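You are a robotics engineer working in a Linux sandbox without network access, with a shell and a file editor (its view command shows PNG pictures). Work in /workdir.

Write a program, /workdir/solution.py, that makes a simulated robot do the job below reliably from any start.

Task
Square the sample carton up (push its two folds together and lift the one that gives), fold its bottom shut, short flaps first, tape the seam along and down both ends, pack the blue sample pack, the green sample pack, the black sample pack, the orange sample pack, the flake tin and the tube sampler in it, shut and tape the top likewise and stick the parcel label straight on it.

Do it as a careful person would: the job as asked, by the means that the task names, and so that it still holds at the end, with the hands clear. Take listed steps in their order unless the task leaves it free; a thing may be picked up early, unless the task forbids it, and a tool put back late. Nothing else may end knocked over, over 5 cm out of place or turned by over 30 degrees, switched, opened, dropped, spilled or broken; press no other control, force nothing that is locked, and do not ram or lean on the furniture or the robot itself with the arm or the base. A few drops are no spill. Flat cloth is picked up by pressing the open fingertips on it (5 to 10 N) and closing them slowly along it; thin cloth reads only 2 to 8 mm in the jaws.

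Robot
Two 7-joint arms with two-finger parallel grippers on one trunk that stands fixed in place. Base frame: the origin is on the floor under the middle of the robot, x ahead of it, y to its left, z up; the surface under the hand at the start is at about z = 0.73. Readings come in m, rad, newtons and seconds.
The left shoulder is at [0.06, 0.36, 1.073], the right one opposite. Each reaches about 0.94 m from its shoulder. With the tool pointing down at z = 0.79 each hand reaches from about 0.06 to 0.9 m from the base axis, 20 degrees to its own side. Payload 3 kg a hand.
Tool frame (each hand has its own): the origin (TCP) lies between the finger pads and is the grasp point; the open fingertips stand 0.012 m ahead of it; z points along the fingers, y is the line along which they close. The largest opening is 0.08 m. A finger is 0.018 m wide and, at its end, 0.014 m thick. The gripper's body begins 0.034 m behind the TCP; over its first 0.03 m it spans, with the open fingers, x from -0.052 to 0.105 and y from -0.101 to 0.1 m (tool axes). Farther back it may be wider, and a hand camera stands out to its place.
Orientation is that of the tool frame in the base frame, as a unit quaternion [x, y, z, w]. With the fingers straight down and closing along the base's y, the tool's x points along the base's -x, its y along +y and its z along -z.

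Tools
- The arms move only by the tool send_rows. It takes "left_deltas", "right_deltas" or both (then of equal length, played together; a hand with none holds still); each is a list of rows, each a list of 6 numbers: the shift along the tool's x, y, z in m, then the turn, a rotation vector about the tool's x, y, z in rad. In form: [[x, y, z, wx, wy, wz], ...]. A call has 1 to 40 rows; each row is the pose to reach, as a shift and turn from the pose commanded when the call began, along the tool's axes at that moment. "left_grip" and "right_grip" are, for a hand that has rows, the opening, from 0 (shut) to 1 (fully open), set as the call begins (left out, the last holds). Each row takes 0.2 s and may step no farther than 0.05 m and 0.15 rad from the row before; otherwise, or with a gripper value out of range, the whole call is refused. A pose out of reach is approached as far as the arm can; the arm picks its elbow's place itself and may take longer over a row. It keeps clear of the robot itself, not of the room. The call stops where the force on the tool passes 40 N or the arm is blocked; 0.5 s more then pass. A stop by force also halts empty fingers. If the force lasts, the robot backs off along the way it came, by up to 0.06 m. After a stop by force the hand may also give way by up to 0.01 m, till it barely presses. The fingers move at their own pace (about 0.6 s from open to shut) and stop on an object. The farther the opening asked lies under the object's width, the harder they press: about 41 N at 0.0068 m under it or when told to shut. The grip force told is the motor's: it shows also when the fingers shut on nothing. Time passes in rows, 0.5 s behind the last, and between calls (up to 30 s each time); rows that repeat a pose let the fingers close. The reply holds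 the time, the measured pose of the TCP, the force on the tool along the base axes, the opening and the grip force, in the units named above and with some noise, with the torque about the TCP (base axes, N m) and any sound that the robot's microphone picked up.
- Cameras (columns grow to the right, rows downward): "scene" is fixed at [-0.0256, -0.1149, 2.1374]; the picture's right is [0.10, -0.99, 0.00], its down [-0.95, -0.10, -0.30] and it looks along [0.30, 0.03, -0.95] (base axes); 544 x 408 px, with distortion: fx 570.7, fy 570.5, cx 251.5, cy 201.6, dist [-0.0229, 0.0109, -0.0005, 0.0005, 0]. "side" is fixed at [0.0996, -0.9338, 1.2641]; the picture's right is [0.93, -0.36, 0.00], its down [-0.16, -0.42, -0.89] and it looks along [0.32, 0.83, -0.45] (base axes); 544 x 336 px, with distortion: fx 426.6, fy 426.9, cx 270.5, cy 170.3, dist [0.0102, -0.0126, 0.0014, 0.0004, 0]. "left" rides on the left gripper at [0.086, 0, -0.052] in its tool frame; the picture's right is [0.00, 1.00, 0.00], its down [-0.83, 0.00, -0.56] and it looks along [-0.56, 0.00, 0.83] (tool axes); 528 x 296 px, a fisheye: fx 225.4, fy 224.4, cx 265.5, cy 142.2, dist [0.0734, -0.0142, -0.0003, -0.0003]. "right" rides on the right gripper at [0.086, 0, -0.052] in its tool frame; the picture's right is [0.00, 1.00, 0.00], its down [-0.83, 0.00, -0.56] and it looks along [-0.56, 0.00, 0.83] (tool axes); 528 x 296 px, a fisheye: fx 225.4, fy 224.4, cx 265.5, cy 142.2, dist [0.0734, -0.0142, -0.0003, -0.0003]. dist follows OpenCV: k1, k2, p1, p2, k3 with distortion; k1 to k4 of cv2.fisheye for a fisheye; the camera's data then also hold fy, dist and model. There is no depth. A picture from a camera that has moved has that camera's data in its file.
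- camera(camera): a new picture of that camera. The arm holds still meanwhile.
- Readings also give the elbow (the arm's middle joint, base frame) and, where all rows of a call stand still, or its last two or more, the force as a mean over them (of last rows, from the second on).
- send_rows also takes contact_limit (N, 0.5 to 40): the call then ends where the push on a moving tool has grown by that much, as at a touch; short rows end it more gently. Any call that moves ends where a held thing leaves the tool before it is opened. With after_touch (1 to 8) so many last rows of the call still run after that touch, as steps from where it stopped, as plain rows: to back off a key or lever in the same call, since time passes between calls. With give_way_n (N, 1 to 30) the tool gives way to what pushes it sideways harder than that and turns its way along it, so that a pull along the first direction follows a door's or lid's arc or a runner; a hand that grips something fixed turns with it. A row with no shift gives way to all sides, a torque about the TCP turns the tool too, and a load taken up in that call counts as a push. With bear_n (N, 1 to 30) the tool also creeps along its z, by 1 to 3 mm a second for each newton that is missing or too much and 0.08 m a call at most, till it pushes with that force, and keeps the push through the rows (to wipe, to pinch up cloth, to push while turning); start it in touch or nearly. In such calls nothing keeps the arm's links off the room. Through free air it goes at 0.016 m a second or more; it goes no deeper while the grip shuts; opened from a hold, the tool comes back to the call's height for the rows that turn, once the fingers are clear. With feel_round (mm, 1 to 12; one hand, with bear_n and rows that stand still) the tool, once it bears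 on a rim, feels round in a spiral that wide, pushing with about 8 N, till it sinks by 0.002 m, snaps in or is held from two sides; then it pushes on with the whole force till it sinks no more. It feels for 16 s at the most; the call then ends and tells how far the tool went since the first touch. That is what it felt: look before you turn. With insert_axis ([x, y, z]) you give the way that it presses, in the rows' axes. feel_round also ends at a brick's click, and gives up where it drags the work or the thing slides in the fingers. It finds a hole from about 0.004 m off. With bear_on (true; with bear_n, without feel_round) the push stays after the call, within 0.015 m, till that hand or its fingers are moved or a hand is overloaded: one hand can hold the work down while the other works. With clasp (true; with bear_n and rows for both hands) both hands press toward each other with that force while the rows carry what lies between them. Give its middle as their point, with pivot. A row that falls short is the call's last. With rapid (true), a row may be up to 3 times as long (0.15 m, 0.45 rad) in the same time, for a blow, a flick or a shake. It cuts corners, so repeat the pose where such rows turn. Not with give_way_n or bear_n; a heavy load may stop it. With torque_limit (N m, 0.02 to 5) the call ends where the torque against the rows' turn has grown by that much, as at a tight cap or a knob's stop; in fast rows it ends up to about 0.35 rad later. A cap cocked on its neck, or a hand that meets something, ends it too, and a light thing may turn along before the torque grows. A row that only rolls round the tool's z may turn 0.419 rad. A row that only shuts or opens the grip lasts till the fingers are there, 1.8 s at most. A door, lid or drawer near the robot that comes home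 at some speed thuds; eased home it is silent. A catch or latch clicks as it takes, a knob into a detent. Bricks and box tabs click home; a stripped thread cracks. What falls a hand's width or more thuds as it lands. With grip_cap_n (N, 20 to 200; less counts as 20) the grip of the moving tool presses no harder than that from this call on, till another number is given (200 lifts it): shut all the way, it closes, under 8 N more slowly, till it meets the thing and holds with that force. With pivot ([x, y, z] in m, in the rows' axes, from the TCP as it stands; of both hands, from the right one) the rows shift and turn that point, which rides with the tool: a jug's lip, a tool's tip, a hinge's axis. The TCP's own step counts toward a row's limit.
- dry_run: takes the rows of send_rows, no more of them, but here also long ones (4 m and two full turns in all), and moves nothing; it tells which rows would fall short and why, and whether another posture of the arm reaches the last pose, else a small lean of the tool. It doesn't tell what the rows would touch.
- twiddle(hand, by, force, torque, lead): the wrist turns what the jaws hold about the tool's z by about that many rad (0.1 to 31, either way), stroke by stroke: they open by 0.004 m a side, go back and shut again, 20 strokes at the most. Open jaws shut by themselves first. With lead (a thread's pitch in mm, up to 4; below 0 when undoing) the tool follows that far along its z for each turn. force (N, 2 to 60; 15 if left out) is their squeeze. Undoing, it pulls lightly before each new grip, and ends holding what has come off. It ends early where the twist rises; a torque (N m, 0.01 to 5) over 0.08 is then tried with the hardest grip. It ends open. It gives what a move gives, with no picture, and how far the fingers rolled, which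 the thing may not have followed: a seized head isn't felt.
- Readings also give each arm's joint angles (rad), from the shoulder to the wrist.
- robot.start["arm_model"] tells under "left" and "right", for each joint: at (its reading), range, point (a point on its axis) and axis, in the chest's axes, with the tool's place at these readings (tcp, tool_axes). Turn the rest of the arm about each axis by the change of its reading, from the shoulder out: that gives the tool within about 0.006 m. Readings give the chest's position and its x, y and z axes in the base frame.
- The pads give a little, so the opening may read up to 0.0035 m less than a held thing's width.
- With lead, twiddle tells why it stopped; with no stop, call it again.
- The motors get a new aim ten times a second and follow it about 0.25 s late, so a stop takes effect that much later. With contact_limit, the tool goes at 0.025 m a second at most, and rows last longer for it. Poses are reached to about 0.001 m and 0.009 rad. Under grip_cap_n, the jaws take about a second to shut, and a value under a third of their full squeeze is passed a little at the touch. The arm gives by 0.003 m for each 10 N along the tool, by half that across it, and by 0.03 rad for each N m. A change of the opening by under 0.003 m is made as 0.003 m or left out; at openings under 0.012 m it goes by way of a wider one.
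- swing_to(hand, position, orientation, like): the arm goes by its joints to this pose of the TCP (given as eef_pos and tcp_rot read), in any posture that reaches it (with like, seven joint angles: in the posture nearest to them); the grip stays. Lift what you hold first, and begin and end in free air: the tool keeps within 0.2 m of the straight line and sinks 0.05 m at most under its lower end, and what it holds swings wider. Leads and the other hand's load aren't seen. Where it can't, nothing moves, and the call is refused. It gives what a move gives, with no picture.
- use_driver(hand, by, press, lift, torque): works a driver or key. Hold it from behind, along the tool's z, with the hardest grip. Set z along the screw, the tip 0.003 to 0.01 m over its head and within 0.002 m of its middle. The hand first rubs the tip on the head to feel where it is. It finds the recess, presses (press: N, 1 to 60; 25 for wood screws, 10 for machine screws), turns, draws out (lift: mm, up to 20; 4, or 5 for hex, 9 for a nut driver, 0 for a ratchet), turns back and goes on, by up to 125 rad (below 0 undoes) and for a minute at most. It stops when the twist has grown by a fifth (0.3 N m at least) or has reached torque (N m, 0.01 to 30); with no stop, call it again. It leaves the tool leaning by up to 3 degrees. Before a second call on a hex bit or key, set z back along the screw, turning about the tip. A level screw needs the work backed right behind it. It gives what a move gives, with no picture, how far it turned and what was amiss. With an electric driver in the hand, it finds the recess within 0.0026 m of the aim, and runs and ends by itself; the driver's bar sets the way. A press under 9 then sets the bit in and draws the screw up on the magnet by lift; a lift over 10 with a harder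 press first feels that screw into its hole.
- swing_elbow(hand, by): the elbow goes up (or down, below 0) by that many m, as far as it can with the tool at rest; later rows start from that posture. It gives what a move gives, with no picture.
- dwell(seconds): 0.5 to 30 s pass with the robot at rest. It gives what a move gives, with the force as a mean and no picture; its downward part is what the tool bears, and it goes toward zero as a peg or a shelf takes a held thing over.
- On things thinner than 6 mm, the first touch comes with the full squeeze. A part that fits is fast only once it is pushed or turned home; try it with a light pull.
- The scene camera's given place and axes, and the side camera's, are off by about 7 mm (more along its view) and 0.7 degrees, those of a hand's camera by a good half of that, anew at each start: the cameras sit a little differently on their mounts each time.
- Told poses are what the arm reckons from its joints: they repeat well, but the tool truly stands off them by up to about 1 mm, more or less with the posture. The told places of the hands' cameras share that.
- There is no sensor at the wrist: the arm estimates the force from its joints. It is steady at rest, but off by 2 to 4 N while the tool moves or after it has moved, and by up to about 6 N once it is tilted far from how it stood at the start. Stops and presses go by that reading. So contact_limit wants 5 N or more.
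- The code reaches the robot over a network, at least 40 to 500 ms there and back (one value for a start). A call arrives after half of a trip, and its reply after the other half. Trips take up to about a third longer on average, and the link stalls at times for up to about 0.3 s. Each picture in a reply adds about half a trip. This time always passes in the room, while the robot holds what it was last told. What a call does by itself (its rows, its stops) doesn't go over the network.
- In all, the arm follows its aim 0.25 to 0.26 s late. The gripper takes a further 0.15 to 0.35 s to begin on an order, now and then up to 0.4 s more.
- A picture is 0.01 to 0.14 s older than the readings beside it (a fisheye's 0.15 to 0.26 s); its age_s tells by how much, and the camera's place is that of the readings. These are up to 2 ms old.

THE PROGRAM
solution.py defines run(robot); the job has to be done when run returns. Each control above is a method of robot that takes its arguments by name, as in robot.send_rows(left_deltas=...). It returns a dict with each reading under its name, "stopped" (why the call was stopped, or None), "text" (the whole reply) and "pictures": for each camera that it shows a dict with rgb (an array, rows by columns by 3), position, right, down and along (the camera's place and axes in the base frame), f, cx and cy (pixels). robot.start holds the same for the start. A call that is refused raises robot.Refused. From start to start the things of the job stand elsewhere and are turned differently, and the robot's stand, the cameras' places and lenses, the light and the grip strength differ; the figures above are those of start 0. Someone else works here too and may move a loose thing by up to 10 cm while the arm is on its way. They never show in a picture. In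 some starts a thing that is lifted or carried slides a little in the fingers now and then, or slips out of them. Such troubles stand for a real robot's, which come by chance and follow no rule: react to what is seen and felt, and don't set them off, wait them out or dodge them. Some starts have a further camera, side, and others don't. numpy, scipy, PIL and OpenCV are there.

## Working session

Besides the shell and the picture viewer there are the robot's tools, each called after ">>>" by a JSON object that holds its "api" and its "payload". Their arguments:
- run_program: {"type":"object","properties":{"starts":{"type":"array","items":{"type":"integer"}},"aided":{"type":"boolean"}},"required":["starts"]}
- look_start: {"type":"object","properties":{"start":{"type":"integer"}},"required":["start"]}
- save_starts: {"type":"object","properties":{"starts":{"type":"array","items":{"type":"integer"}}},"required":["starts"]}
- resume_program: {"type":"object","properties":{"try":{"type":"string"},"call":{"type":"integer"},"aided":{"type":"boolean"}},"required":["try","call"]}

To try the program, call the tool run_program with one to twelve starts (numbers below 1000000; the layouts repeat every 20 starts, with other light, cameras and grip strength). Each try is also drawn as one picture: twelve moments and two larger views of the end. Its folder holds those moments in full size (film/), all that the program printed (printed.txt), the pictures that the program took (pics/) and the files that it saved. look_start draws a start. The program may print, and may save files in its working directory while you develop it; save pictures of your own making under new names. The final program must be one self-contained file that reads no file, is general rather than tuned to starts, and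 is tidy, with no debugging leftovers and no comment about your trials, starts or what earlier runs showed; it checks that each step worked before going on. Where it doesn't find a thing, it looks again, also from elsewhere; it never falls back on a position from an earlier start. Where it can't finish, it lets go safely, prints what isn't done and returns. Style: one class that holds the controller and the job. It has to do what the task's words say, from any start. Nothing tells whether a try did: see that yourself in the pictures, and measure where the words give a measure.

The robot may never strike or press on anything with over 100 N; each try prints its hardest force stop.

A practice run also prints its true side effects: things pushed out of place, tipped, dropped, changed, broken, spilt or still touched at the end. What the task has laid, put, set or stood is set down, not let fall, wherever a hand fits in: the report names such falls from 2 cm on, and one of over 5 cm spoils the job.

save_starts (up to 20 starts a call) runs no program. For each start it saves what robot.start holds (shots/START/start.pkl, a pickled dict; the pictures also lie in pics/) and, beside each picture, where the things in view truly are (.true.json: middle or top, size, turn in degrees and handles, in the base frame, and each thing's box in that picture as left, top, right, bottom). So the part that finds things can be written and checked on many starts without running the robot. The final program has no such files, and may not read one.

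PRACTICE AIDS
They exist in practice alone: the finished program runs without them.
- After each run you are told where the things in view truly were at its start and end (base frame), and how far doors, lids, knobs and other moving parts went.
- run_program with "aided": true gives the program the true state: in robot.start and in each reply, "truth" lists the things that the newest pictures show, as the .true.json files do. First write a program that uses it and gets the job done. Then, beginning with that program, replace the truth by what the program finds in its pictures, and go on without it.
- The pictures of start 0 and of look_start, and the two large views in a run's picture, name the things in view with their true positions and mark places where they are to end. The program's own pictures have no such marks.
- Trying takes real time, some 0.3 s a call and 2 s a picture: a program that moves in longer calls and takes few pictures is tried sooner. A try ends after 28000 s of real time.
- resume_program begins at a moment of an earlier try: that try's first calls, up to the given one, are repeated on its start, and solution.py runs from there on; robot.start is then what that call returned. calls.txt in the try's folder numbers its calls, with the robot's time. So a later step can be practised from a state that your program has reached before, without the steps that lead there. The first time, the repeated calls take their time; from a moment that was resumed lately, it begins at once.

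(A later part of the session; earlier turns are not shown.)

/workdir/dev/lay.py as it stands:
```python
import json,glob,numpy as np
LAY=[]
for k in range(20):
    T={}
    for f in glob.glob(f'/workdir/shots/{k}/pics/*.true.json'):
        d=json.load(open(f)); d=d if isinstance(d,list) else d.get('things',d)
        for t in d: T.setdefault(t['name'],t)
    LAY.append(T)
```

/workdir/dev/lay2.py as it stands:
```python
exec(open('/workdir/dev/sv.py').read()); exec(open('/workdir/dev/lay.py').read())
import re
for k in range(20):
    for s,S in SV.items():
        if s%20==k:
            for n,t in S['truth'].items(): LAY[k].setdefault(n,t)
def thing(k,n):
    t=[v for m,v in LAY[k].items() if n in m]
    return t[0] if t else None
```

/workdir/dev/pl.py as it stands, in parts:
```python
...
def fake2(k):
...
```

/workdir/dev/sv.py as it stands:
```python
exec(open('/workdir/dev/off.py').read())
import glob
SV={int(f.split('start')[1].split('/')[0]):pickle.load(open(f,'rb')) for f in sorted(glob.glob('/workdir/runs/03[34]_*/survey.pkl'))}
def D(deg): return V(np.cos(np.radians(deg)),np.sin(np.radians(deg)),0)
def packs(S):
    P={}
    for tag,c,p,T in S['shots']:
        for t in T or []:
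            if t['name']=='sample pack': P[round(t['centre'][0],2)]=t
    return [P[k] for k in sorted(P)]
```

```bash
cd /workdir; for s in 2 9 4; do stat -c '%y %n' runs/074_start$s/log.txt runs/074_start$s/state0*.pkl | head -2; done; head -12 runs/074_start2/log.txt | cut -c1-200; echo; grep -v "picture<\|elbow" runs/074_start4/log.txt | sed -e "s/ o0\.0[0-9]*//g" -e 's/  */ /g' | cut -c1-220 | sed -n 1,100p
```

```text
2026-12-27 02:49:02.185989316 +0000 runs/074_start2/log.txt
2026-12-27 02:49:02.185989316 +0000 runs/074_start2/state024.pkl
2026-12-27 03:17:05.485904533 +0000 runs/074_start9/log.txt
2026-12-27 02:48:23.512161961 +0000 runs/074_start9/state009.pkl
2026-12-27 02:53:35.872608003 +0000 runs/074_start4/log.txt
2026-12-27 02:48:24.790630365 +0000 runs/074_start4/state009.pkl
==== 0 finding the things
#1 3s glide<approach<survey  l p[0.4701 0.2202 1.2298] F[-0.3 -1.6 -1.5] o0.0801 r p[ 0.4697 -0.2203  1.2301] F[1.1 0.4 1.3] o0.0801 
      T c=[0.38,0.0,0.732],-90.0,0 in=[0.335,0.0,0.813]
#2 3s picture<survey left 
#3 3s picture<survey right 
rank (180,) [-2. -2.]
TROUBLE finding the things it is out of reach
#4 6s back_off<back_off  l p[0.4748 0.2206 1.3089] F[-2.1 -0.1 -1.5] o0.0801 
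#5 8s back_off<back_off  r p[ 0.475  -0.2198  1.3094] F[1.4 0.8 1. ] o0.0801 
#6 10s glide<park<back_off  l p[0.4209 0.4994 1.0995] F[ 0.1 -0.9 -0.4] o0.0801 
#7 13s glide<park<back_off  r p[ 0.42   -0.4997  1.101 ] F[0.5 0.9 1. ] o0.0801 
NOT WORKED finding the things

==== 0 finding the things
#1 2s glide<approach<survey l p[0.4699 0.2202 1.2297] F[-0.1 -0.4 -1.8] r p[ 0.47 -0.2205 1.2303] F[ 1.4 0.3 -0.8] 
 T c=[0.516,-0.125,0.732],178.0,0 in=[0.518,-0.08,0.813]
rank (150,) [0.2652 0.1029]
#4 5s glide<begin<look l p[0.367 0.1904 0.9275] F[-0.2 -0.2 0.3] r p[ 0.367 -0.4303 0.9276] F[ 0.9 -0.6 1. ] 
 T bB=0 bT=0 fB=0 fT=0 rB=0
 T rT=0
rank (98,) [1. 0.6899]
#7 9s glide<begin<look l p[0.4193 0.0274 1.027 ] F[-0.3 0.3 0.6] r p[ 0.4197 -0.2682 1.0258] F[ 1.5 -1.5 1. ] 
 T lT=0
 T lB=0
flat [ 0.5211 -0.1272 -182.0167 2.0002] 0.92 {'left': array([ 0.0025, 0.0058, -0.0135, -0.0031, 0.0069, 0.0061]), 'right': array([-0.0046, -0.0005, -0.0063, 0.0017, 0.0043, -0.0021])}
gun [ 0.4591 -0.3142 2.515 ] 0.819 0.786
label [ 0.4415 -0.5127 -3.4718] 0.856 0.668
{'board': array([0.44 , 0.2523, 2.7724]), 'gun': array([ 0.4591, -0.3142, 2.515 ]), 'label': array([ 0.4415, -0.5127, -3.4718]), 'leaflet': array([ 0.6814, 0.068 , -3.3991])}
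==== end 0 finding the things True call 9 cpu 2.018
==== 1 squaring the carton up
rank (array([-0.0016, -0.045 , 0. ]), 'left', 12) [0.6982 0.6982 0.6941 0.6941]
rank ('left', 90) [1. 0.844 1. 0.973]
#10 14s glide<begin<drag l p[ 0.4406 -0.1241 0.8502] F[-0.6 -0.7 0.5] 
 T lw=2
#11 15s drag<make_room<square_up l p[ 0.4412 -0.1252 0.7581] F[ 0.6 -1.3 0.2] 
#12 18s bear<drag<make_room l p[ 0.4414 -0.1254 0.7551] F[-1.4 2.4 8.7] 
 T in=[0.518,-0.081,0.813]
#13 20s drag<make_room<square_up l p[ 0.4417 -0.1692 0.7549] F[1.6 4.3 8.7] 
 T in=[0.516,-0.112,0.813]
#14 21s drag<make_room<square_up l p[ 0.4395 -0.1701 0.8015] F[-0.3 -0.9 -0.3] 
rank (90,) [ 1. 1. 0.6197 -1.2969]
#15 23s glide<begin<look l p[ 0.4363 -0.0436 0.9952] F[-0.5 -0.3 -0.3] r p[ 0.4402 -0.2964 0.9987] F[ 1.5 -0.8 0.6] 
carton [ 0.5222 -0.1592 -179.394 2.0006] 0.846
carton [ 0.5222 -0.1592 -179.3838 2.0006] 0.843
rank (array([ 0.0002, -0.015 , 0. ]), 'left', 12) [ 0.4142 0.4142 -0.0496 -0.0496]
rank ('left', 90) [1. 0.858 0.9667 0.6846]
#18 26s glide<begin<drag l p[ 0.4421 -0.1598 0.8496] F[-0.7 -1.2 0.7] 
#19 27s drag<make_room<square_up l p[ 0.4428 -0.1605 0.7586] F[ 0.8 -0.9 1. ] 
#20 30s bear<drag<make_room l p[ 0.4428 -0.1605 0.755 ] F[-1.8 2.2 8.5] 
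#21 31s drag<make_room<square_up l p[ 0.4436 -0.1745 0.755 ] F[-0.8 4.7 8.3] 
 T in=[0.516,-0.122,0.813]
#22 32s drag<make_room<square_up l p[ 0.4426 -0.1747 0.801 ] F[ 0.5 -0.5 -0.7] 
rank (90,) [ 1. 1. 0.632 -1.2969]
#23 34s glide<begin<look l p[ 0.4394 -0.0484 0.9944] F[-0.5 -1.9 -0.1] r p[ 0.4425 -0.3021 0.998 ] F[ 0.6 -0.1 0.9] 
carton [ 0.5232 -0.1686 -178.0299 2.0013] 0.822
carton [ 0.5232 -0.1686 -178.0257 2.0013] 0.822
rank (array([ 0.0005, -0.015 , 0. ]), 'left', 12) [0.5433 0.5433 0.0767 0.0767]
rank ('left', 90) [1. 0.8566 0.9667 0.6222]
#26 37s glide<begin<drag l p[ 0.4438 -0.1709 0.8503] F[ 0. 0.1 -0.3] 
#27 39s drag<make_room<square_up l p[ 0.4429 -0.1717 0.757 ] F[ 0.3 -1.1 0. ] 
#28 42s bear<drag<make_room l p[ 0.443 -0.172 0.7546] F[-2.5 2.4 8.8] 
#29 43s drag<make_room<square_up l p[ 0.445 -0.186 0.7549] F[1.5 3.8 8.9] 
 T in=[0.517,-0.134,0.813]
#30 44s drag<make_room<square_up l p[ 0.4435 -0.1863 0.8011] F[ 0.1 -1.4 0.4] 
rank (90,) [ 1. 1. 0.6236 -1.2969]
#31 46s glide<begin<look l p[ 0.4419 -0.0604 0.9944] F[ 1. -0.5 0.2] r p[ 0.4442 -0.3133 0.9996] F[ 0.4 -0.2 0.3] 
carton [ 0.5246 -0.1802 -177.7437 2.0017] 0.85
carton [ 0.5246 -0.1801 -177.7386 2.0017] 0.85
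TROUBLE squaring the carton up there is no room at the folds
#34 48s back_off<back_off l p[ 0.442 -0.0604 1.0757] F[-1.4 0. 0.3] 
#35 50s back_off<back_off r p[ 0.4435 -0.3132 1.0796] F[ 0.6 -0.6 -0.4] 
#36 54s glide<park<back_off l p[0.4181 0.5002 1.102 ] F[-0.7 -0.7 -0.3] 
#37 57s glide<park<back_off r p[ 0.4187 -0.5007 1.0996] F[ 1.2 -0.3 0.3] 
rank (90,) [ 1. 1. 0.6368 -1.2969]
#38 62s glide<begin<look l p[ 0.4437 -0.0563 0.9999] F[ 0.1 -0.3 -0.4] r p[ 0.4452 -0.3103 0.9986] F[ 0.8 -0.3 0.1] 
carton [ 0.5246 -0.1808 -177.7287 2.0022] 0.847
NOT WORKED squaring the carton up
rank (array([0., 0., 0.]), 'left', 12) [0.4091 0.4091 0.4256 0.4256]
#41 65s glide<rise<park r p[ 0.4456 -0.3094 1.0801] F[ 1.5 -0.9 0.2] 
#42 68s glide<park<approach r p[ 0.42 -0.5011 1.1004] F[0.7 0.1 0.7] 
#43 70s glide<rise<swing l p[ 0.4444 -0.057 1.0804] F[-1.2 -0.6 0.1] 
#44 73s swing<approach<square_up l p[ 0.2377 -0.0944 1.0795] F[ 0.7 -0.5 0.2] 
#45 78s swing<approach<square_up r p[ 0.6532 -0.2754 1.0797] F[-0.7 -1.7 -0.1] 
#46 80s approach<square_up l p[ 0.2381 -0.1945 0.8668] F[ 1.2 -1. -0.4] r p[ 0.6533 -0.1754 0.8645] F[ 0.2 -1.6 0.3] 
 T rw=2
 T c=[0.519,-0.179,0.732],-178.0,0
carton [ 0.5176 -0.174 -176.5373 2.0026] 0.571 [ 0.5176 -0.174 -176.5373 2.0026] 0.571
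#49 82s square_up l p[ 0.2371 -0.1942 0.7714] F[ 1.1 -0.4 -1.2] r p[ 0.6526 -0.1754 0.7698] F[ 0.3 -0.3 -0.3] 
#50 84s square_up l p[ 0.2373 -0.1942 0.7468] F[-0.8 -0.5 0.9] r p[ 0.6528 -0.1762 0.745 ] F[ 0.7 -0.5 1. ] 
 T c=[0.52,-0.178,0.733],-177.0,1 in=[0.517,-0.134,0.815]
#51 86s square_up l p[ 0.245 -0.1936 0.7463] F[-21.7 0.1 1.8] r p[ 0.652 -0.1771 0.7483] F[18.7 0.4 -1.4] 
 T c=[0.527,-0.179,0.734],-178.0,1 in=[0.524,-0.135,0.816]
#52 93s square_up l p[ 0.3476 -0.1908 0.9019] F[-4.1 -0.6 2.7] r p[ 0.6592 -0.1758 0.7575] F[4. 0.2 2.7] stopped in row 34 (left hand): the force on the tool passed its limit at 52 N (the readings are from after the stop
 T lw=77 rw=77 c=[0.506,-0.183,0.732],-176.0,0 in=[0.504,-0.138,0.814]
TROUBLE squaring the carton up stopped in row 34 (left hand): the force on the tool passed its limit at 52 N (the readings are from after the stop); the commanded pose is now the measured one
#53 94s back_off<back_off l p[ 0.3497 -0.1902 0.9334] F[-0.3 -1.1 -0.1] left hand out of reach, approached as far as the arm can: row 4 (row 4: the arm would meet the other arm; short by 0.013 m and 0.0 rad)
 T lw=21 c=[0.517,-0.182,0.732],-179.0,0 in=[0.516,-0.138,0.813]
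#54 96s back_off<back_off r p[ 0.6582 -0.1767 0.8366] F[ 0. 1.2 -0.3] 
 T rw=21
#55 98s glide<rise<park l p[ 0.3499 -0.1902 1.0458] F[-1. -0.8 -0.3] left hand out of reach, approached as far as the arm can: row 4 (row 4: the arm would meet the other arm; short by 0.035 m and 0.0 rad)
#56 102s swing<park<back_off r p[ 0.4197 -0.6004 1.0999] F[ 2.1 -0.5 1.2] 
#57 103s park<back_off<back_off r p[ 0.4196 -0.4993 1.1002] F[ 0.9 -1.1 -0.2] 
rank (120,) [ 1. 1. 1. -1.2969]
#58 106s glide<begin<look l p[ 0.4002 -0.0731 1.0472] F[-0.3 -0.7 -0.9] r p[ 0.3999 -0.2927 1.0474] F[ 0.7 -1. 2.1] 
carton [ 0.5218 -0.1834 -178.645 21.2167] 0.821
carton [ 0.5204 -0.1837 -180.3211 2.0022] 0.368 [ 0.5204 -0.1837 -180.3211 2.0022] 0.368
NOT WORKED squaring the carton up
rank (array([0., 0., 0.]), 'left', 12) [0.6228 0.6228 0.6367 0.6367]
#61 109s glide<rise<park r p[ 0.3994 -0.2926 1.0801] F[ 0.5 -0.3 -0.5] 
#62 111s glide<park<approach r p[ 0.4209 -0.5005 1.1002] F[ 0.6 -0.8 0.3] 
#63 112s glide<rise<swing l p[ 0.4002 -0.0733 1.0797] F[-0.6 -0.4 -0.7] 
#64 115s swing<approach<square_up l p[ 0.2348 -0.0933 1.0798] F[-0.3 0. -2.1] 
#65 119s swing<approach<square_up r p[ 0.6508 -0.2807 1.0801] F[ 0.3 -0.7 0.9] 
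```

View /workdir/runs/074_start4/film.png

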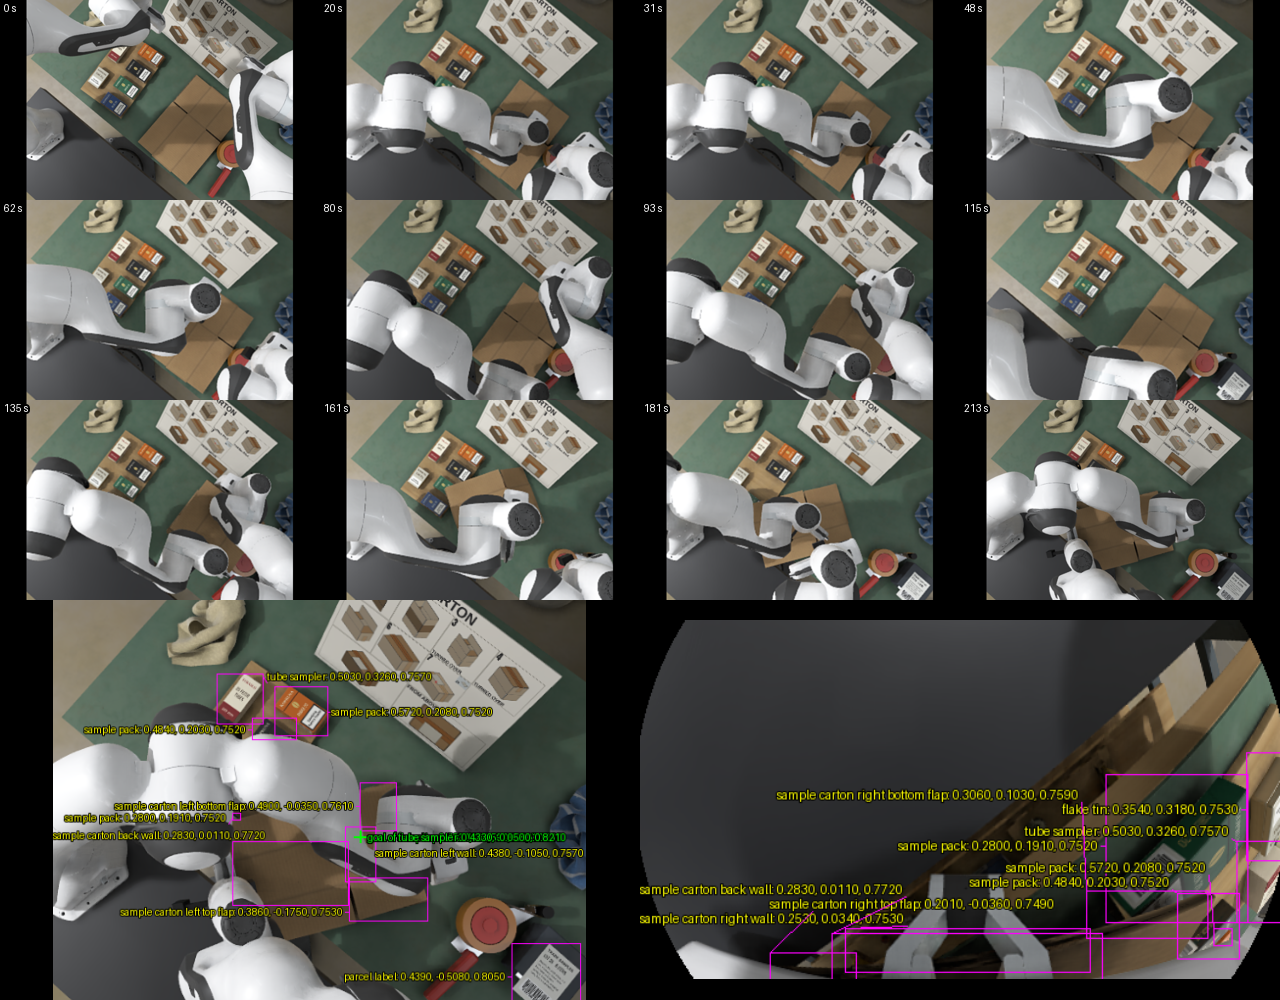

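```bash
cd /workdir; cat dev/an.py; cat dev/an7.py; ls dev/*.py | tr '\n' ' '; ls shots | tr '\n' ' '
```

```text
exec(open('/workdir/dev/pl.py').read())
names=['g0','g1','g2']+['h%d'%i for i in range(len(HAND_BALLS)-3)]+['a%d'%i for i in range(len(ARM_BALLS))]+['upper','elbow']
def explain(f,plan):
    tr={}; rooms={}
    for h in plan:
        room,post,t=f.rate(h,[plan[h]]); tr[h]=t[:,0]; rooms[h]=room[0]
    out=[]
    if len(tr)==2:
        for i,(l,r) in enumerate(zip(tr['left'],tr['right'])):
            g=np.linalg.norm(l[:,None]-r[None],axis=2)-BARE-BARE[:,None]; a,b=np.unravel_index(g.argmin(),g.shape)
            out.append('%d:%s-%s %.0f'%(i,names[a],names[b],g.min()*1000))
    return {h:round(v,2) for h,v in rooms.items()},out
def load(run,call,k):
    f=Packer(FakeRobot(k)); f.__dict__.update(pickle.load(open('/workdir/runs/%s/state%03d.pkl'%(run,call),'rb'))); f.note=print; return f
def detail(f,plan):
    for h,way in plan.items():
        room,post,t=f.rate(h,[way]); q=post; s=[]
        for (p,a) in way:
            q,sl=f.solve(h,p[None],a[None],q,False); b=f.balls(h,q)[0]; g=f.clearance(b)-BARE
            s.append('%.2f/%s%.0f'%(sl[0],names[g.argmin()],g.min()*1000))
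        print('  ',h,round(room[0],2),' '.join(s))
    print('  ',explain(f,plan)[1])
exec(open('/workdir/dev/an.py').read())
import sys
for k in map(int,sys.argv[1:]):
    f=fake2(k); print('=',k); t=time.time()
    lying=f.lying.copy(); lying[:2]+=heading(lying[2])[:2]*0.05; lying[3]=90
    f.choose_place(partial(station_stages,lying),range(15,70,5)); t1=time.time()
    f.choose_place(turning_stages,(0,-10,10)); f.choose_place(packing_stages,range(15,65,10),0.35); print('   t %.0f %.0f'%(t1-t,time.time()-t1))
    sys.stdout.flush()
dev/an.py dev/an1.py dev/an10.py dev/an11.py dev/an12.py dev/an13.py dev/an2.py dev/an3.py dev/an4.py dev/an5.py dev/an6.py dev/an7.py dev/an8.py dev/an9.py dev/base.py dev/bk.py dev/bk0.py dev/build.py dev/cal.py dev/cam.py dev/e1.py dev/e10.py dev/e11.py dev/e12.py dev/e13.py dev/e14.py dev/e15.py dev/e16.py dev/e17.py dev/e18.py dev/e19.py dev/e2.py dev/e20.py dev/e21.py dev/e22.py dev/e23.py dev/e24.py dev/e25.py dev/e26.py dev/e27.py dev/e28.py dev/e29.py dev/e3.py dev/e30.py dev/e31.py dev/e32.py dev/e4.py dev/e5.py dev/e6.py dev/e7.py dev/e8.py dev/e9.py dev/ed.py dev/fake.py dev/h1.py dev/h2.py dev/harness.py dev/kin.py dev/lay.py dev/lay2.py dev/mont.py dev/off.py dev/pl.py dev/shot.py dev/st.py dev/st1.py dev/st2.py dev/st3.py dev/st4.py dev/st5.py dev/st6.py dev/st7.py dev/sv.py dev/x1.py dev/x2.py dev/x3.py 0 1 10 11 12 13 14 15 16 17 18 19 2 3 4 5 6 7 8 9 
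```

```bash
cd /workdir; grep -v "picture<\|elbow" runs/074_start9/log.txt | sed -e "s/ o0\.0[0-9]*//g" -e 's/  */ /g' | cut -c1-230 > /tmp/l9; grep -n "TROUBLE" /tmp/l9 | cut -c1-50; for n in $(grep -n "TROUBLE" /tmp/l9 | cut -d: -f1); do sed -n "$((n-12)),$((n+5))p" /tmp/l9; echo ...; done
```

```text
220:TROUBLE turning the carton over a pose was out
464:TROUBLE shutting the top stopped in row 3 (rig
603:TROUBLE taping the top stopped in row 11 (righ
places 90 (array([ 0.5977, -0.0467, 0.73 ]), 10) [0.7 1. 1. ]
rank (0,) [ 1. -2.]
#133 312s glide<approach<work_astride l p[0.6684 0.0605 1.0234] F[ 1.4 -0.9 -0.9] r p[0.5017 0.0043 1.0229] F[ 0.6 -0.1 1.3] 
carton [ 0.5836 0.0302 17.6972 87.4748 93.5529 90. 89.4199 90. 0.1815] 0.587 [ 0.5836 0.0302 17.6972 87.4748 93.5529 90. 89.4199 90. 0.1815] 0.587
#137 315s work_astride<turn_over l p[0.668 0.0615 0.9383] F[ 0.8 -1.9 -0.1] r p[0.5015 0.005 0.9378] F[-3.3 -0.6 2.4] 
#138 316s work_astride<turn_over l p[0.6681 0.0615 0.9283] F[-0.8 -1.1 6.8] r p[0.502 0.0046 0.9274] F[-2.5 -3.6 11.5] 
#139 317s work_astride<turn_over r p[0.502 0.0046 0.9274] F[-2.3 -3.9 11.5] 
 T c=[0.558,0.11,0.861],-162.0,90
#140 321s work_astride<turn_over l p[ 0.6843 -0.03 0.9267] F[0.7 0.5 4. ] r p[ 0.5111 -0.06 0.9257] F[-0.8 3.5 6.1] 
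 T c=[0.582,0.037,0.861],-171.0,91 in=[0.595,-0.045,0.904]
#141 322s work_astride<turn_over l p[ 0.6975 -0.0285 1.0138] F[ 0.3 -1.3 -0.4] r p[ 0.4966 -0.0644 1.0226] F[-0.5 0.5 0.5] left hand out of reach, approached as far as the arm can: row 5 (row 5: the arm is stretched; short by 0.00
 T c=[0.582,0.036,0.861],-171.0,90 in=[0.596,-0.045,0.906]
TROUBLE turning the carton over a pose was out of reach
#142 324s back_off<back_off l p[ 0.6959 -0.0275 1.0249] F[-0.2 -2.1 -1.8] left hand out of reach, approached as far as the arm can: row 2 (row 2: the arm is stretched; short by 0.012 m and 0.0 rad)
#143 326s back_off<back_off r p[ 0.4917 -0.0653 1.1026] F[-0.5 0.6 0.1] 
#144 327s glide<rise<park l p[ 0.6941 -0.0263 1.0337] F[ 0.6 -2.7 -1.4] left hand out of reach, approached as far as the arm can: row 1 (row 1: the arm is stretched; short by 0.019 m and 0.0 rad)
#145 330s glide<park<back_off r p[ 0.4204 -0.4987 1.0992] F[ 0.5 -0.3 -0.3] 
rank (120,) [ 1. 1. 1. -1.2969]
...
carton [ 0.5727 0.0306 15.7536 89.7325 -62.4719 -55.8199 -62.8649 -54.945 0.104 ] 0.648
carton [ 0.5683 -0.0458 43.8871 87.0832 -74.2964 -56.1554 -59.74 -56.148 0.104 ] 0.07 [ 0.5727 0.0307 15.776 89.7094 -62.4832 -55.8755 -62.8581 -55.0203 0.104 ] 0.648
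rank (1, 1, 'left') [ 0.5227 0.048 -0.1384 -0.9832]
#301 617s glide<approach<fold_top l p[0.7692 0.0859 0.9667] F[ 1.6 -0.3 -0.2] r p[ 0.3763 -0.0248 0.9652] F[ 2.1 -0.9 0.5] 
carton [ 0.5716 0.0282 15.2509 90.8179 -59.5748 -54.16 -57.7691 -56.6303 0.104 ] 0.744
#305 620s fold_top l p[0.7691 0.0864 0.8759] F[ 0.4 -1. -0.5] r p[ 0.3758 -0.0242 0.8764] F[-0.1 0.4 0.7] 
#306 626s fold_top l p[0.6448 0.0507 0.8432] F[-2. -3.6 5.4] r p[0.5 0.0102 0.8438] F[2.7 0.7 6.4] 
 T lT=91 rT=94 c=[0.549,0.108,0.782],16.0,90 in=[0.571,0.03,0.738]
#307 635s fold_top 
 T lT=92 rT=95
#308 636s fold_top r p[ 0.4846 -0.008 0.8433] F[-1. -0.5 8.8] stopped in row 3 (right hand): the force on the tool passed its limit at 40 N (the readings are from after the stop); the commanded pose is now the measured one
 T lT=95 rT=93 c=[0.547,0.105,0.782],16.0,90 in=[0.569,0.027,0.738]
TROUBLE shutting the top stopped in row 3 (right hand): the force on the tool passed its limit at 40 N (the readings are from after the stop); the commanded pose is now the measured one
#309 638s back_off<back_off l p[0.6498 0.0522 0.922 ] F[ 1.7 -3.5 -1.5] r p[ 0.4847 -0.008 0.8432] F[-1.1 0.4 8.2] 
 T rT=54
#310 640s back_off<back_off r p[ 0.4756 -0.0105 0.9185] F[-0.6 -0.2 1.1] 
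 T lT=53 c=[0.548,0.107,0.782],15.0,90 in=[0.569,0.028,0.738]
#312 643s glide<rise<park l p[0.65 0.0522 1.0786] F[ 3. -3.1 -0.5] 
...
 T c=[0.546,0.103,0.782],16.0,90 in=[0.568,0.025,0.738]
#399 854s roll<tape_seam l p[0.6273 0.0852 0.8499] F[-1.1 -1.2 22.1] r p[ 0.3288 -0.0373 0.9221] F[-5.7 -2.3 2.1] heard: rip, snap, rip
#400 855s roll<tape_seam l p[0.6274 0.0852 0.8499] F[-0.1 -1.2 21.1] r p[ 0.3457 -0.0324 0.9353] F[-9.9 -4.4 2.5] heard: snap
#401 857s roll<tape_seam l p[0.6274 0.0852 0.8499] F[-0.5 -1.1 21.9] r p[ 0.3171 -0.0413 0.9441] F[ 0.4 -1.2 -0.8] 
#402 859s roll<tape_seam l p[0.6274 0.0852 0.8499] F[ 0. -0.9 21.4] r p[ 0.3365 -0.0352 1.1059] F[-0.7 -0.6 -2. ] 
#403 860s stand_back<tape_seam l p[0.6037 0.1619 0.9189] F[ 2.6 -3.5 -1.1] 
 T c=[0.545,0.103,0.782],16.0,90 in=[0.567,0.025,0.738]
#404 862s glide<rise<park l p[0.6044 0.1619 1.0695] F[ 3. -2.3 -1.4] 
#405 864s glide<park<stand_back l p[0.4193 0.4988 1.0999] F[ 2.4 -2.8 0.2] 
#406 868s glide<approach<put_gun_back r p[ 0.6299 -0.3043 1.1067] F[ 0.7 -0.2 -3.4] 
#407 871s put_gun_back<tape_seam r p[ 0.6317 -0.3051 0.7965] F[-1.2 -0.8 -3.2] 
#408 873s put_gun_back<tape_seam r p[ 0.6308 -0.3045 0.7641] F[ 0.4 -0.6 -4.3] stopped in row 11 (right hand): the force on the tool passed its limit at 40 N (the readings are from after the stop); the commanded pose is now the me
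TROUBLE taping the top stopped in row 11 (right hand): the force on the tool passed its limit at 40 N (the readings are from after the stop); the commanded pose is now the measured one
#409 875s back_off<back_off l p[0.4191 0.4988 1.1796] F[ 1.4 -0.5 -1.7] 
#410 877s back_off<back_off r p[ 0.6307 -0.3035 0.8439] F[ 0. -0.8 -4.8] 
#411 878s glide<park<back_off l p[0.4198 0.4998 1.1007] F[ 0. -0.9 0.4] 
#412 880s glide<approach<put_gun_back r p[ 0.6294 -0.3057 1.1075] F[ 0. 0. -5.6] 
#413 884s put_gun_back<back_off<back_off r p[ 0.6305 -0.3061 0.7964] F[ 0.4 0.2 -3.2] 
...
```

```bash
cd /workdir; cat dev/pl.py; cat dev/fake.py | head -60; sed -n 603,612p /tmp/l9; grep -n "put_gun_back\|take_gun\|^gun" /tmp/l9 | cut -c1-150
```

```text
import pickle,numpy as np,time,os
_g={}; exec(open('/workdir/dev/lay2.py').read(),_g); LAY,thing,SV=_g['LAY'],_g['thing'],_g['SV']
parts=[f for f in sorted(os.listdir('/workdir/src')) if f.endswith('.py')]
exec(compile(''.join(open('/workdir/src/'+f).read() for f in parts),'src','exec'))
np.set_printoptions(precision=3,suppress=True,linewidth=220)
class FakeRobot:
    Refused=KeyError
    def __init__(s,k): s.start=pickle.load(open(f'/workdir/shots/{k}/start.pkl','rb'))
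def fake(k):
    f=Packer(FakeRobot(k)); r=vec(*LAY[k]['sample carton']['centre'][:2],0.73)
    if k==4: r=vec(0.437,0,0.73)
    b=thing(k,'board') or dict(centre=r+vec(-0.01,0.255,0),yaw=-90); bc=vec(*b['centre'][:2],0.73)
    l=thing(k,'leaflet') or dict(centre=vec(bc[0]+0.305,r[1],0),yaw=-90); d=heading(l['yaw']+90); up=unit(d*0.135+Z*0.265)
    f.things['leaflet']=block(vec(*l['centre'][:2],0.8625)-d*0.029,(heading(l['yaw']),np.cross(up,heading(l['yaw'])),up),(0.42,0.004,0.297))[None]
    f.things['goods']=level_block(*bc[:2],b['yaw'],0.73,(0.22,0.33,0.038))[None]
    g=thing(k,'gun') or dict(handles=[r+vec(-0.085,-0.36,0)],yaw=0); h=vec(*g['handles'][0][:2],0.756); ex=heading(g['yaw']); ey=np.cross(Z,ex)
    f.things['gun']=np.array([level_block(*(h+ex*0.13+ey*0.026)[:2],g['yaw']+a,0.73,(0.102,0.06,0.055)) for a in(0,60,120)]+[level_block(*(h+ex*0.09)[:2],g['yaw'],0.73,(0.3,0.04,0.045))])
    t=thing(k,'label'); f.things['feeder']=level_block(t['centre'][0]+0.02,t['centre'][1],0,0.73,(0.14,0.12,0.075))[None]
    return f,bc,h
def fm(r): return ' '.join('   .' if v<-1.5 else '%4.1f'%v for v in r)

def fake2(k):
    f=Packer(FakeRobot(k)); c=LAY[k]['sample carton']; g=thing(k,'gun'); b=thing(k,'board'); l=thing(k,'leaflet'); t=thing(k,'label')
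    f.carton=f.lying=vec(*c['centre'][:2],c['yaw'],2)
    if k==4: f.lying[:2]=(0.581,-0.03) if 0 else c['centre'][:2]
    h=vec(*g['handles'][0][:2],0)+spin(Z,g['yaw'])@DISC
    lf=vec(*l['centre'][:2],0)-heading(l['yaw']+90)*0.0965 if l else vec(b['centre'][0]+0.23,f.lying[1]-0.05,0)
    f.places=dict(board=vec(*b['centre'][:2],b['yaw']+90),gun=vec(*h[:2],g['yaw']),label=vec(t['centre'][0]-0.008,t['centre'][1],t['yaw']+90),leaflet=vec(*lf[:2],l['yaw']+90 if l else 0))
    f.mark_things(); f.note=print
    return f
exec(open('/workdir/dev/sv.py').read())
import os
src=open('/workdir/src/p0_head.py').read()+'class F:\n    def __init__(s): s.mount={h:np.zeros(6) for h in HANDS}; s.table_hue={}\n    def opening(s,h): return 0.08\n    reading={"left_grip_force":0,"right_grip_force":0}\n'+open('/workdir/src/p2_see.py').read()
if os.path.exists('/workdir/src/p3_find.py'): src+=open('/workdir/src/p3_find.py').read()
exec(compile(src,'src','exec'))
def draw(f,view,blocks,sc=2,col=(0,255,255),im=None):
    if im is None: im=cv2.resize(view['rgb'][...,::-1],None,fx=sc,fy=sc,interpolation=cv2.INTER_CUBIC)
    for u,v in f.outline_points(view,blocks,None,0.005)[2]:
        u,v=int(round((u+.5)*sc-.5)),int(round((v+.5)*sc-.5))
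        if 0<=u<im.shape[1] and 0<=v<im.shape[0]: im[v,u]=col
    return im
TROUBLE taping the top stopped in row 11 (right hand): the force on the tool passed its limit at 40 N (the readings are from after the stop); the commanded pose is now the measured one
#409 875s back_off<back_off l p[0.4191 0.4988 1.1796] F[ 1.4 -0.5 -1.7] 
#410 877s back_off<back_off r p[ 0.6307 -0.3035 0.8439] F[ 0. -0.8 -4.8] 
#411 878s glide<park<back_off l p[0.4198 0.4998 1.1007] F[ 0. -0.9 0.4] 
#412 880s glide<approach<put_gun_back r p[ 0.6294 -0.3057 1.1075] F[ 0. 0. -5.6] 
#413 884s put_gun_back<back_off<back_off r p[ 0.6305 -0.3061 0.7964] F[ 0.4 0.2 -3.2] 
#414 886s put_gun_back<back_off<back_off r p[ 0.6308 -0.3051 0.7643] F[-1.2 2.2 -2.3] stopped in row 11 (right hand): the force on the tool changed by as much as was asked; the commanded pose now lies on the row's line, as far alo
#415 889s squeeze<release<put_gun_back r p[ 0.6308 -0.3052 0.7644] F[ 0.2 -0.7 -0.2] 
 T pack0-1=-0.040,0.002,0.749,y1,t0 pack1+1=0.052,0.001,0.772,y1,t0 pack1-1=-0.042,-0.002,0.772,y1,t0 tin2+1=0.043,0.004,0.795,y0,t0 pler2-1=-0.041,-0.002,0.800,y1,t0
#416 890s put_gun_back<back_off<back_off r p[ 0.6311 -0.3076 0.8943] F[ 1.7 -0.5 -0.4] 
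12:gun [ 0.7128 -0.2856 -5.6515] 0.834 0.805
121:#75 186s glide<approach<take_gun r p[ 0.6231 -0.3019 0.8865] F[ 0.2 0.9 -0.7] 
123:gun [ 0.7152 -0.2868 -6.4474] 0.757 0.944
124:#77 189s take_gun<tape_seam r p[ 0.6268 -0.3034 0.7565] F[-0.7 0.8 1. ] 
125:#78 191s squeeze<take_gun<tape_seam r p[ 0.6268 -0.3034 0.7564] F[1.1 0.9 0. ] 
126:#79 193s take_gun<tape_seam r p[ 0.6265 -0.3033 0.8067] F[ 1.1 0.7 -4. ] 
127:#80 196s take_gun<tape_seam r p[ 0.6259 -0.3029 1.1065] F[-0.5 -0.6 -5.2] 
195:#125 293s glide<approach<put_gun_back r p[ 0.6323 -0.304 1.1069] F[-0.9 0.6 -5.5] 
196:#126 296s put_gun_back<tape_seam r p[ 0.6336 -0.304 0.7965] F[ 0.3 -0.7 -5. ] 
198:#127 298s put_gun_back<tape_seam r p[ 0.6337 -0.3033 0.7654] F[-0.7 -0.2 -5. ] stopped in row 10 (right hand): the force on the tool changed by as
199:#128 300s squeeze<release<put_gun_back r p[ 0.6336 -0.3027 0.7663] F[ 0.9 0.1 -0.1] 
200:#129 302s put_gun_back<tape_seam r p[ 0.6327 -0.305 0.8958] F[ 0.6 -0.3 -1.8] 
529:#355 759s glide<approach<take_gun r p[ 0.6264 -0.3018 0.8853] F[0. 0.3 0.3] 
530:gun [ 0.7159 -0.2903 -7.4761] 0.801 0.985
531:#358 763s take_gun<tape_seam r p[ 0.6259 -0.3049 0.7575] F[ 1. -0.8 0. ] 
532:#359 765s squeeze<take_gun<tape_seam r p[ 0.6259 -0.305 0.7577] F[ 0.5 -0.9 1.3] 
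534:#360 767s take_gun<tape_seam r p[ 0.6258 -0.3052 0.8068] F[ 0. 0.1 -5.2] 
535:#361 770s take_gun<tape_seam r p[ 0.6266 -0.3053 1.1079] F[-0.5 -1.4 -4.9] 
600:#406 868s glide<approach<put_gun_back r p[ 0.6299 -0.3043 1.1067] F[ 0.7 -0.2 -3.4] 
601:#407 871s put_gun_back<tape_seam r p[ 0.6317 -0.3051 0.7965] F[-1.2 -0.8 -3.2] 
602:#408 873s put_gun_back<tape_seam r p[ 0.6308 -0.3045 0.7641] F[ 0.4 -0.6 -4.3] stopped in row 11 (right hand): the force on the tool passed its li
607:#412 880s glide<approach<put_gun_back r p[ 0.6294 -0.3057 1.1075] F[ 0. 0. -5.6] 
608:#413 884s put_gun_back<back_off<back_off r p[ 0.6305 -0.3061 0.7964] F[ 0.4 0.2 -3.2] 
609:#414 886s put_gun_back<back_off<back_off r p[ 0.6308 -0.3051 0.7643] F[-1.2 2.2 -2.3] stopped in row 11 (right hand): the force on the tool change
610:#415 889s squeeze<release<put_gun_back r p[ 0.6308 -0.3052 0.7644] F[ 0.2 -0.7 -0.2] 
612:#416 890s put_gun_back<back_off<back_off r p[ 0.6311 -0.3076 0.8943] F[ 1.7 -0.5 -0.4] 
```

```bash
cd /workdir; cat > /tmp/t.py <<'E'
exec(open('/workdir/dev/an.py').read())
for k in range(20):
    f=fake2(k); print(k,f.lying[:3],{n:p.round(3).tolist() for n,p in f.places.items()}, np.round(f.robot.start['chest position'],3), 'side' in f.robot.start['pictures'])
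print(f.arms['left']['range'], f.arms['right']['range'])
E
python3 /tmp/t.py; ps aux --sort=-%cpu | head -5; free -g | head -2
```

```text
0 [  0.381   0.001 -91.   ] {'board': [0.384, 0.244, -1.0], 'gun': [0.398, -0.35, 3.0], 'label': [0.415, -0.515, 0.0], 'leaflet': [0.618, -0.046, 8.0]} [ 0.    -0.     1.073] True
USER       PID %CPU %MEM    VSZ   RSS TTY      STAT START   TIME COMMAND
root         1  0.2  0.3  66968 14180 ?        S<Ll Dec26   1:11 /process_api --firecracker-init --addr 0.0.0.0:2024 --max-ws-buffer-size 32768 --block-local-connections --log-vsock-port 5002 --control-vsock-port 5001 --listen-vsock-port 2024 --tcp-readiness-only --auth-required
root      9897  0.1  0.0      0     0 ?        I    03:17   0:00 [kdamond.0]
root      9844  0.0  0.0      0     0 ?        I    02:48   0:00 [kworker/1:2-events_power_efficient]
               total        used        free      shared  buff/cache   available
Mem:               3           0           3           0           0           3Traceback (most recent call last):
  File "/tmp/t.py", line 3, in <module>
    f=fake2(k); print(k,f.lying[:3],{n:p.round(3).tolist() for n,p in f.places.items()}, np.round(f.robot.start['chest position'],3), 'side' in f.robot.start['pictures'])
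  File "<string>", line 26, in fake2
TypeError: 'NoneType' object is not subscriptable
```

```bash
cd /workdir; cat dev/lay2.py; cat > /tmp/t.py <<'E'
exec(open('/workdir/dev/an.py').read())
for k in range(20):
    c=LAY[k]['sample carton']
    print(k,c['centre'][:2],c['yaw'],*[(n,(thing(k,n) or {}).get('centre',[0,0])[:2],(thing(k,n) or {}).get('yaw')) for n in ('board','gun','label','leaflet')])
f=fake2(0);print(f.arms['left']['range'].T, f.arms['right']['range'].T)
E
python3 /tmp/t.py
```

```text
exec(open('/workdir/dev/sv.py').read()); exec(open('/workdir/dev/lay.py').read())
import re
for k in range(20):
    for s,S in SV.items():
        if s%20==k:
            for n,t in S['truth'].items(): LAY[k].setdefault(n,t)
def thing(k,n):
    t=[v for m,v in LAY[k].items() if n in m]
    return t[0] if t else None
0 [0.381, 0.001] -91.0 ('board', [0.384, 0.244], -91.0) ('gun', [0.361, -0.361], 3.0) ('label', [0.423, -0.515], -90.0) ('leaflet', [0.714, -0.033], -82.0)
1 [0.449, 0.003] -93.0 ('board', [0, 0], None) ('gun', [0, 0], None) ('label', [0.39, -0.509], -98.0) ('leaflet', [0, 0], None)
2 [0.38, 0.0] -90.0 ('board', [0.396, 0.251], -88.0) ('gun', [0.388, -0.342], 3.0) ('label', [0.447, -0.512], -93.0) ('leaflet', [0.716, 0.093], -99.0)
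3 [0.492, 0.034] -91.0 ('board', [0.479, 0.31], -93.0) ('gun', [0.495, -0.306], 2.0) ('label', [0.504, -0.466], -87.0) ('leaflet', [0, 0], None)
4 [0.516, -0.125] 178.0 ('board', [0.437, 0.252], -87.0) ('gun', [0.418, -0.323], 2.0) ('label', [0.439, -0.508], -93.0) ('leaflet', [0.777, 0.061], -93.0)
5 [0.396, -0.05] -84.0 ('board', [0.379, 0.211], -88.0) ('gun', [0.396, -0.407], 1.0) ('label', [0.43, -0.56], -88.0) ('leaflet', [0.697, -0.02], -87.0)
6 [0.462, -0.043] -86.0 ('board', [0.482, 0.212], -90.0) ('gun', [0.509, -0.404], -8.0) ('label', [0.527, -0.57], -89.0) ('leaflet', [0, 0], None)
7 [0.489, 0.108] -92.0 ('board', [0.445, 0.355], -90.0) ('gun', [0, 0], None) ('label', [0.508, -0.407], -93.0) ('leaflet', [0.751, -0.001], -92.0)
8 [0.394, -0.003] -78.0 ('board', [0.381, 0.272], -91.0) ('gun', [0.362, -0.339], -10.0) ('label', [0.431, -0.507], -92.0) ('leaflet', [0.725, 0.002], -77.0)
9 [0.627, 0.044] -91.0 ('board', [0.648, 0.304], -89.0) ('gun', [0.673, -0.291], -6.0) ('label', [0.656, -0.461], -94.0) ('leaflet', [0, 0], None)
10 [0.502, 0.091] -89.0 ('board', [0.49, 0.348], -87.0) ('gun', [0, 0], None) ('label', [0.545, -0.42], -91.0) ('leaflet', [0, 0], None)
11 [0.441, 0.098] -83.0 ('board', [0.43, 0.36], -86.0) ('gun', [0, 0], None) ('label', [0.446, -0.411], -96.0) ('leaflet', [0, 0], None)
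12 [0.507, 0.053] -103.0 ('board', [0.476, 0.313], -91.0) ('gun', [0.456, -0.29], -6.0) ('label', [0.509, -0.457], -94.0) ('leaflet', [0, 0], None)
13 [0.479, 0.118] -85.0 ('board', [0.5, 0.372], -92.0) ('gun', [0.481, -0.266], 1.0) ('label', [0.5, -0.42], -90.0) ('leaflet', [0.803, 0.048], -92.0)
14 [0.43, 0.05] -90.0 ('board', [0.429, 0.298], -88.0) ('gun', [0, 0], None) ('label', [0.454, -0.454], -89.0) ('leaflet', [0.771, 0.033], -97.0)
15 [0.494, 0.11] -89.0 ('board', [0.495, 0.356], -92.0) ('gun', [0.504, -0.238], -4.0) ('label', [0.498, -0.411], -91.0) ('leaflet', [0, 0], None)
16 [0.538, 0.045] -84.0 ('board', [0.535, 0.308], -93.0) ('gun', [0, 0], None) ('label', [0.544, -0.46], -95.0) ('leaflet', [0, 0], None)
17 [0.611, 0.047] -71.0 ('board', [0.638, 0.312], -88.0) ('gun', [0.698, -0.286], 0.0) ('label', [0.68, -0.464], -91.0) ('leaflet', [0, 0], None)
18 [0.58, 0.1] -90.0 ('board', [0.593, 0.355], -85.0) ('gun', [0.6, -0.252], 3.0) ('label', [0.61, -0.413], -85.0) ('leaflet', [0, 0], None)
19 [0.524, 0.113] -86.0 ('board', [0.499, 0.373], -89.0) ('gun', [0, 0], None) ('label', [0.518, -0.408], -89.0) ('leaflet', [0, 0], None)
[[-2.862 -1.728 -2.862  0.105 -2.862 -0.576 -3.648]
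 [ 2.862  1.728  2.862  3.037  2.862  3.124  2.077]] [[-2.862 -1.728 -2.862  0.105 -2.862 -0.576 -3.648]
 [ 2.862  1.728  2.862  3.037  2.862  3.124  2.077]]
```

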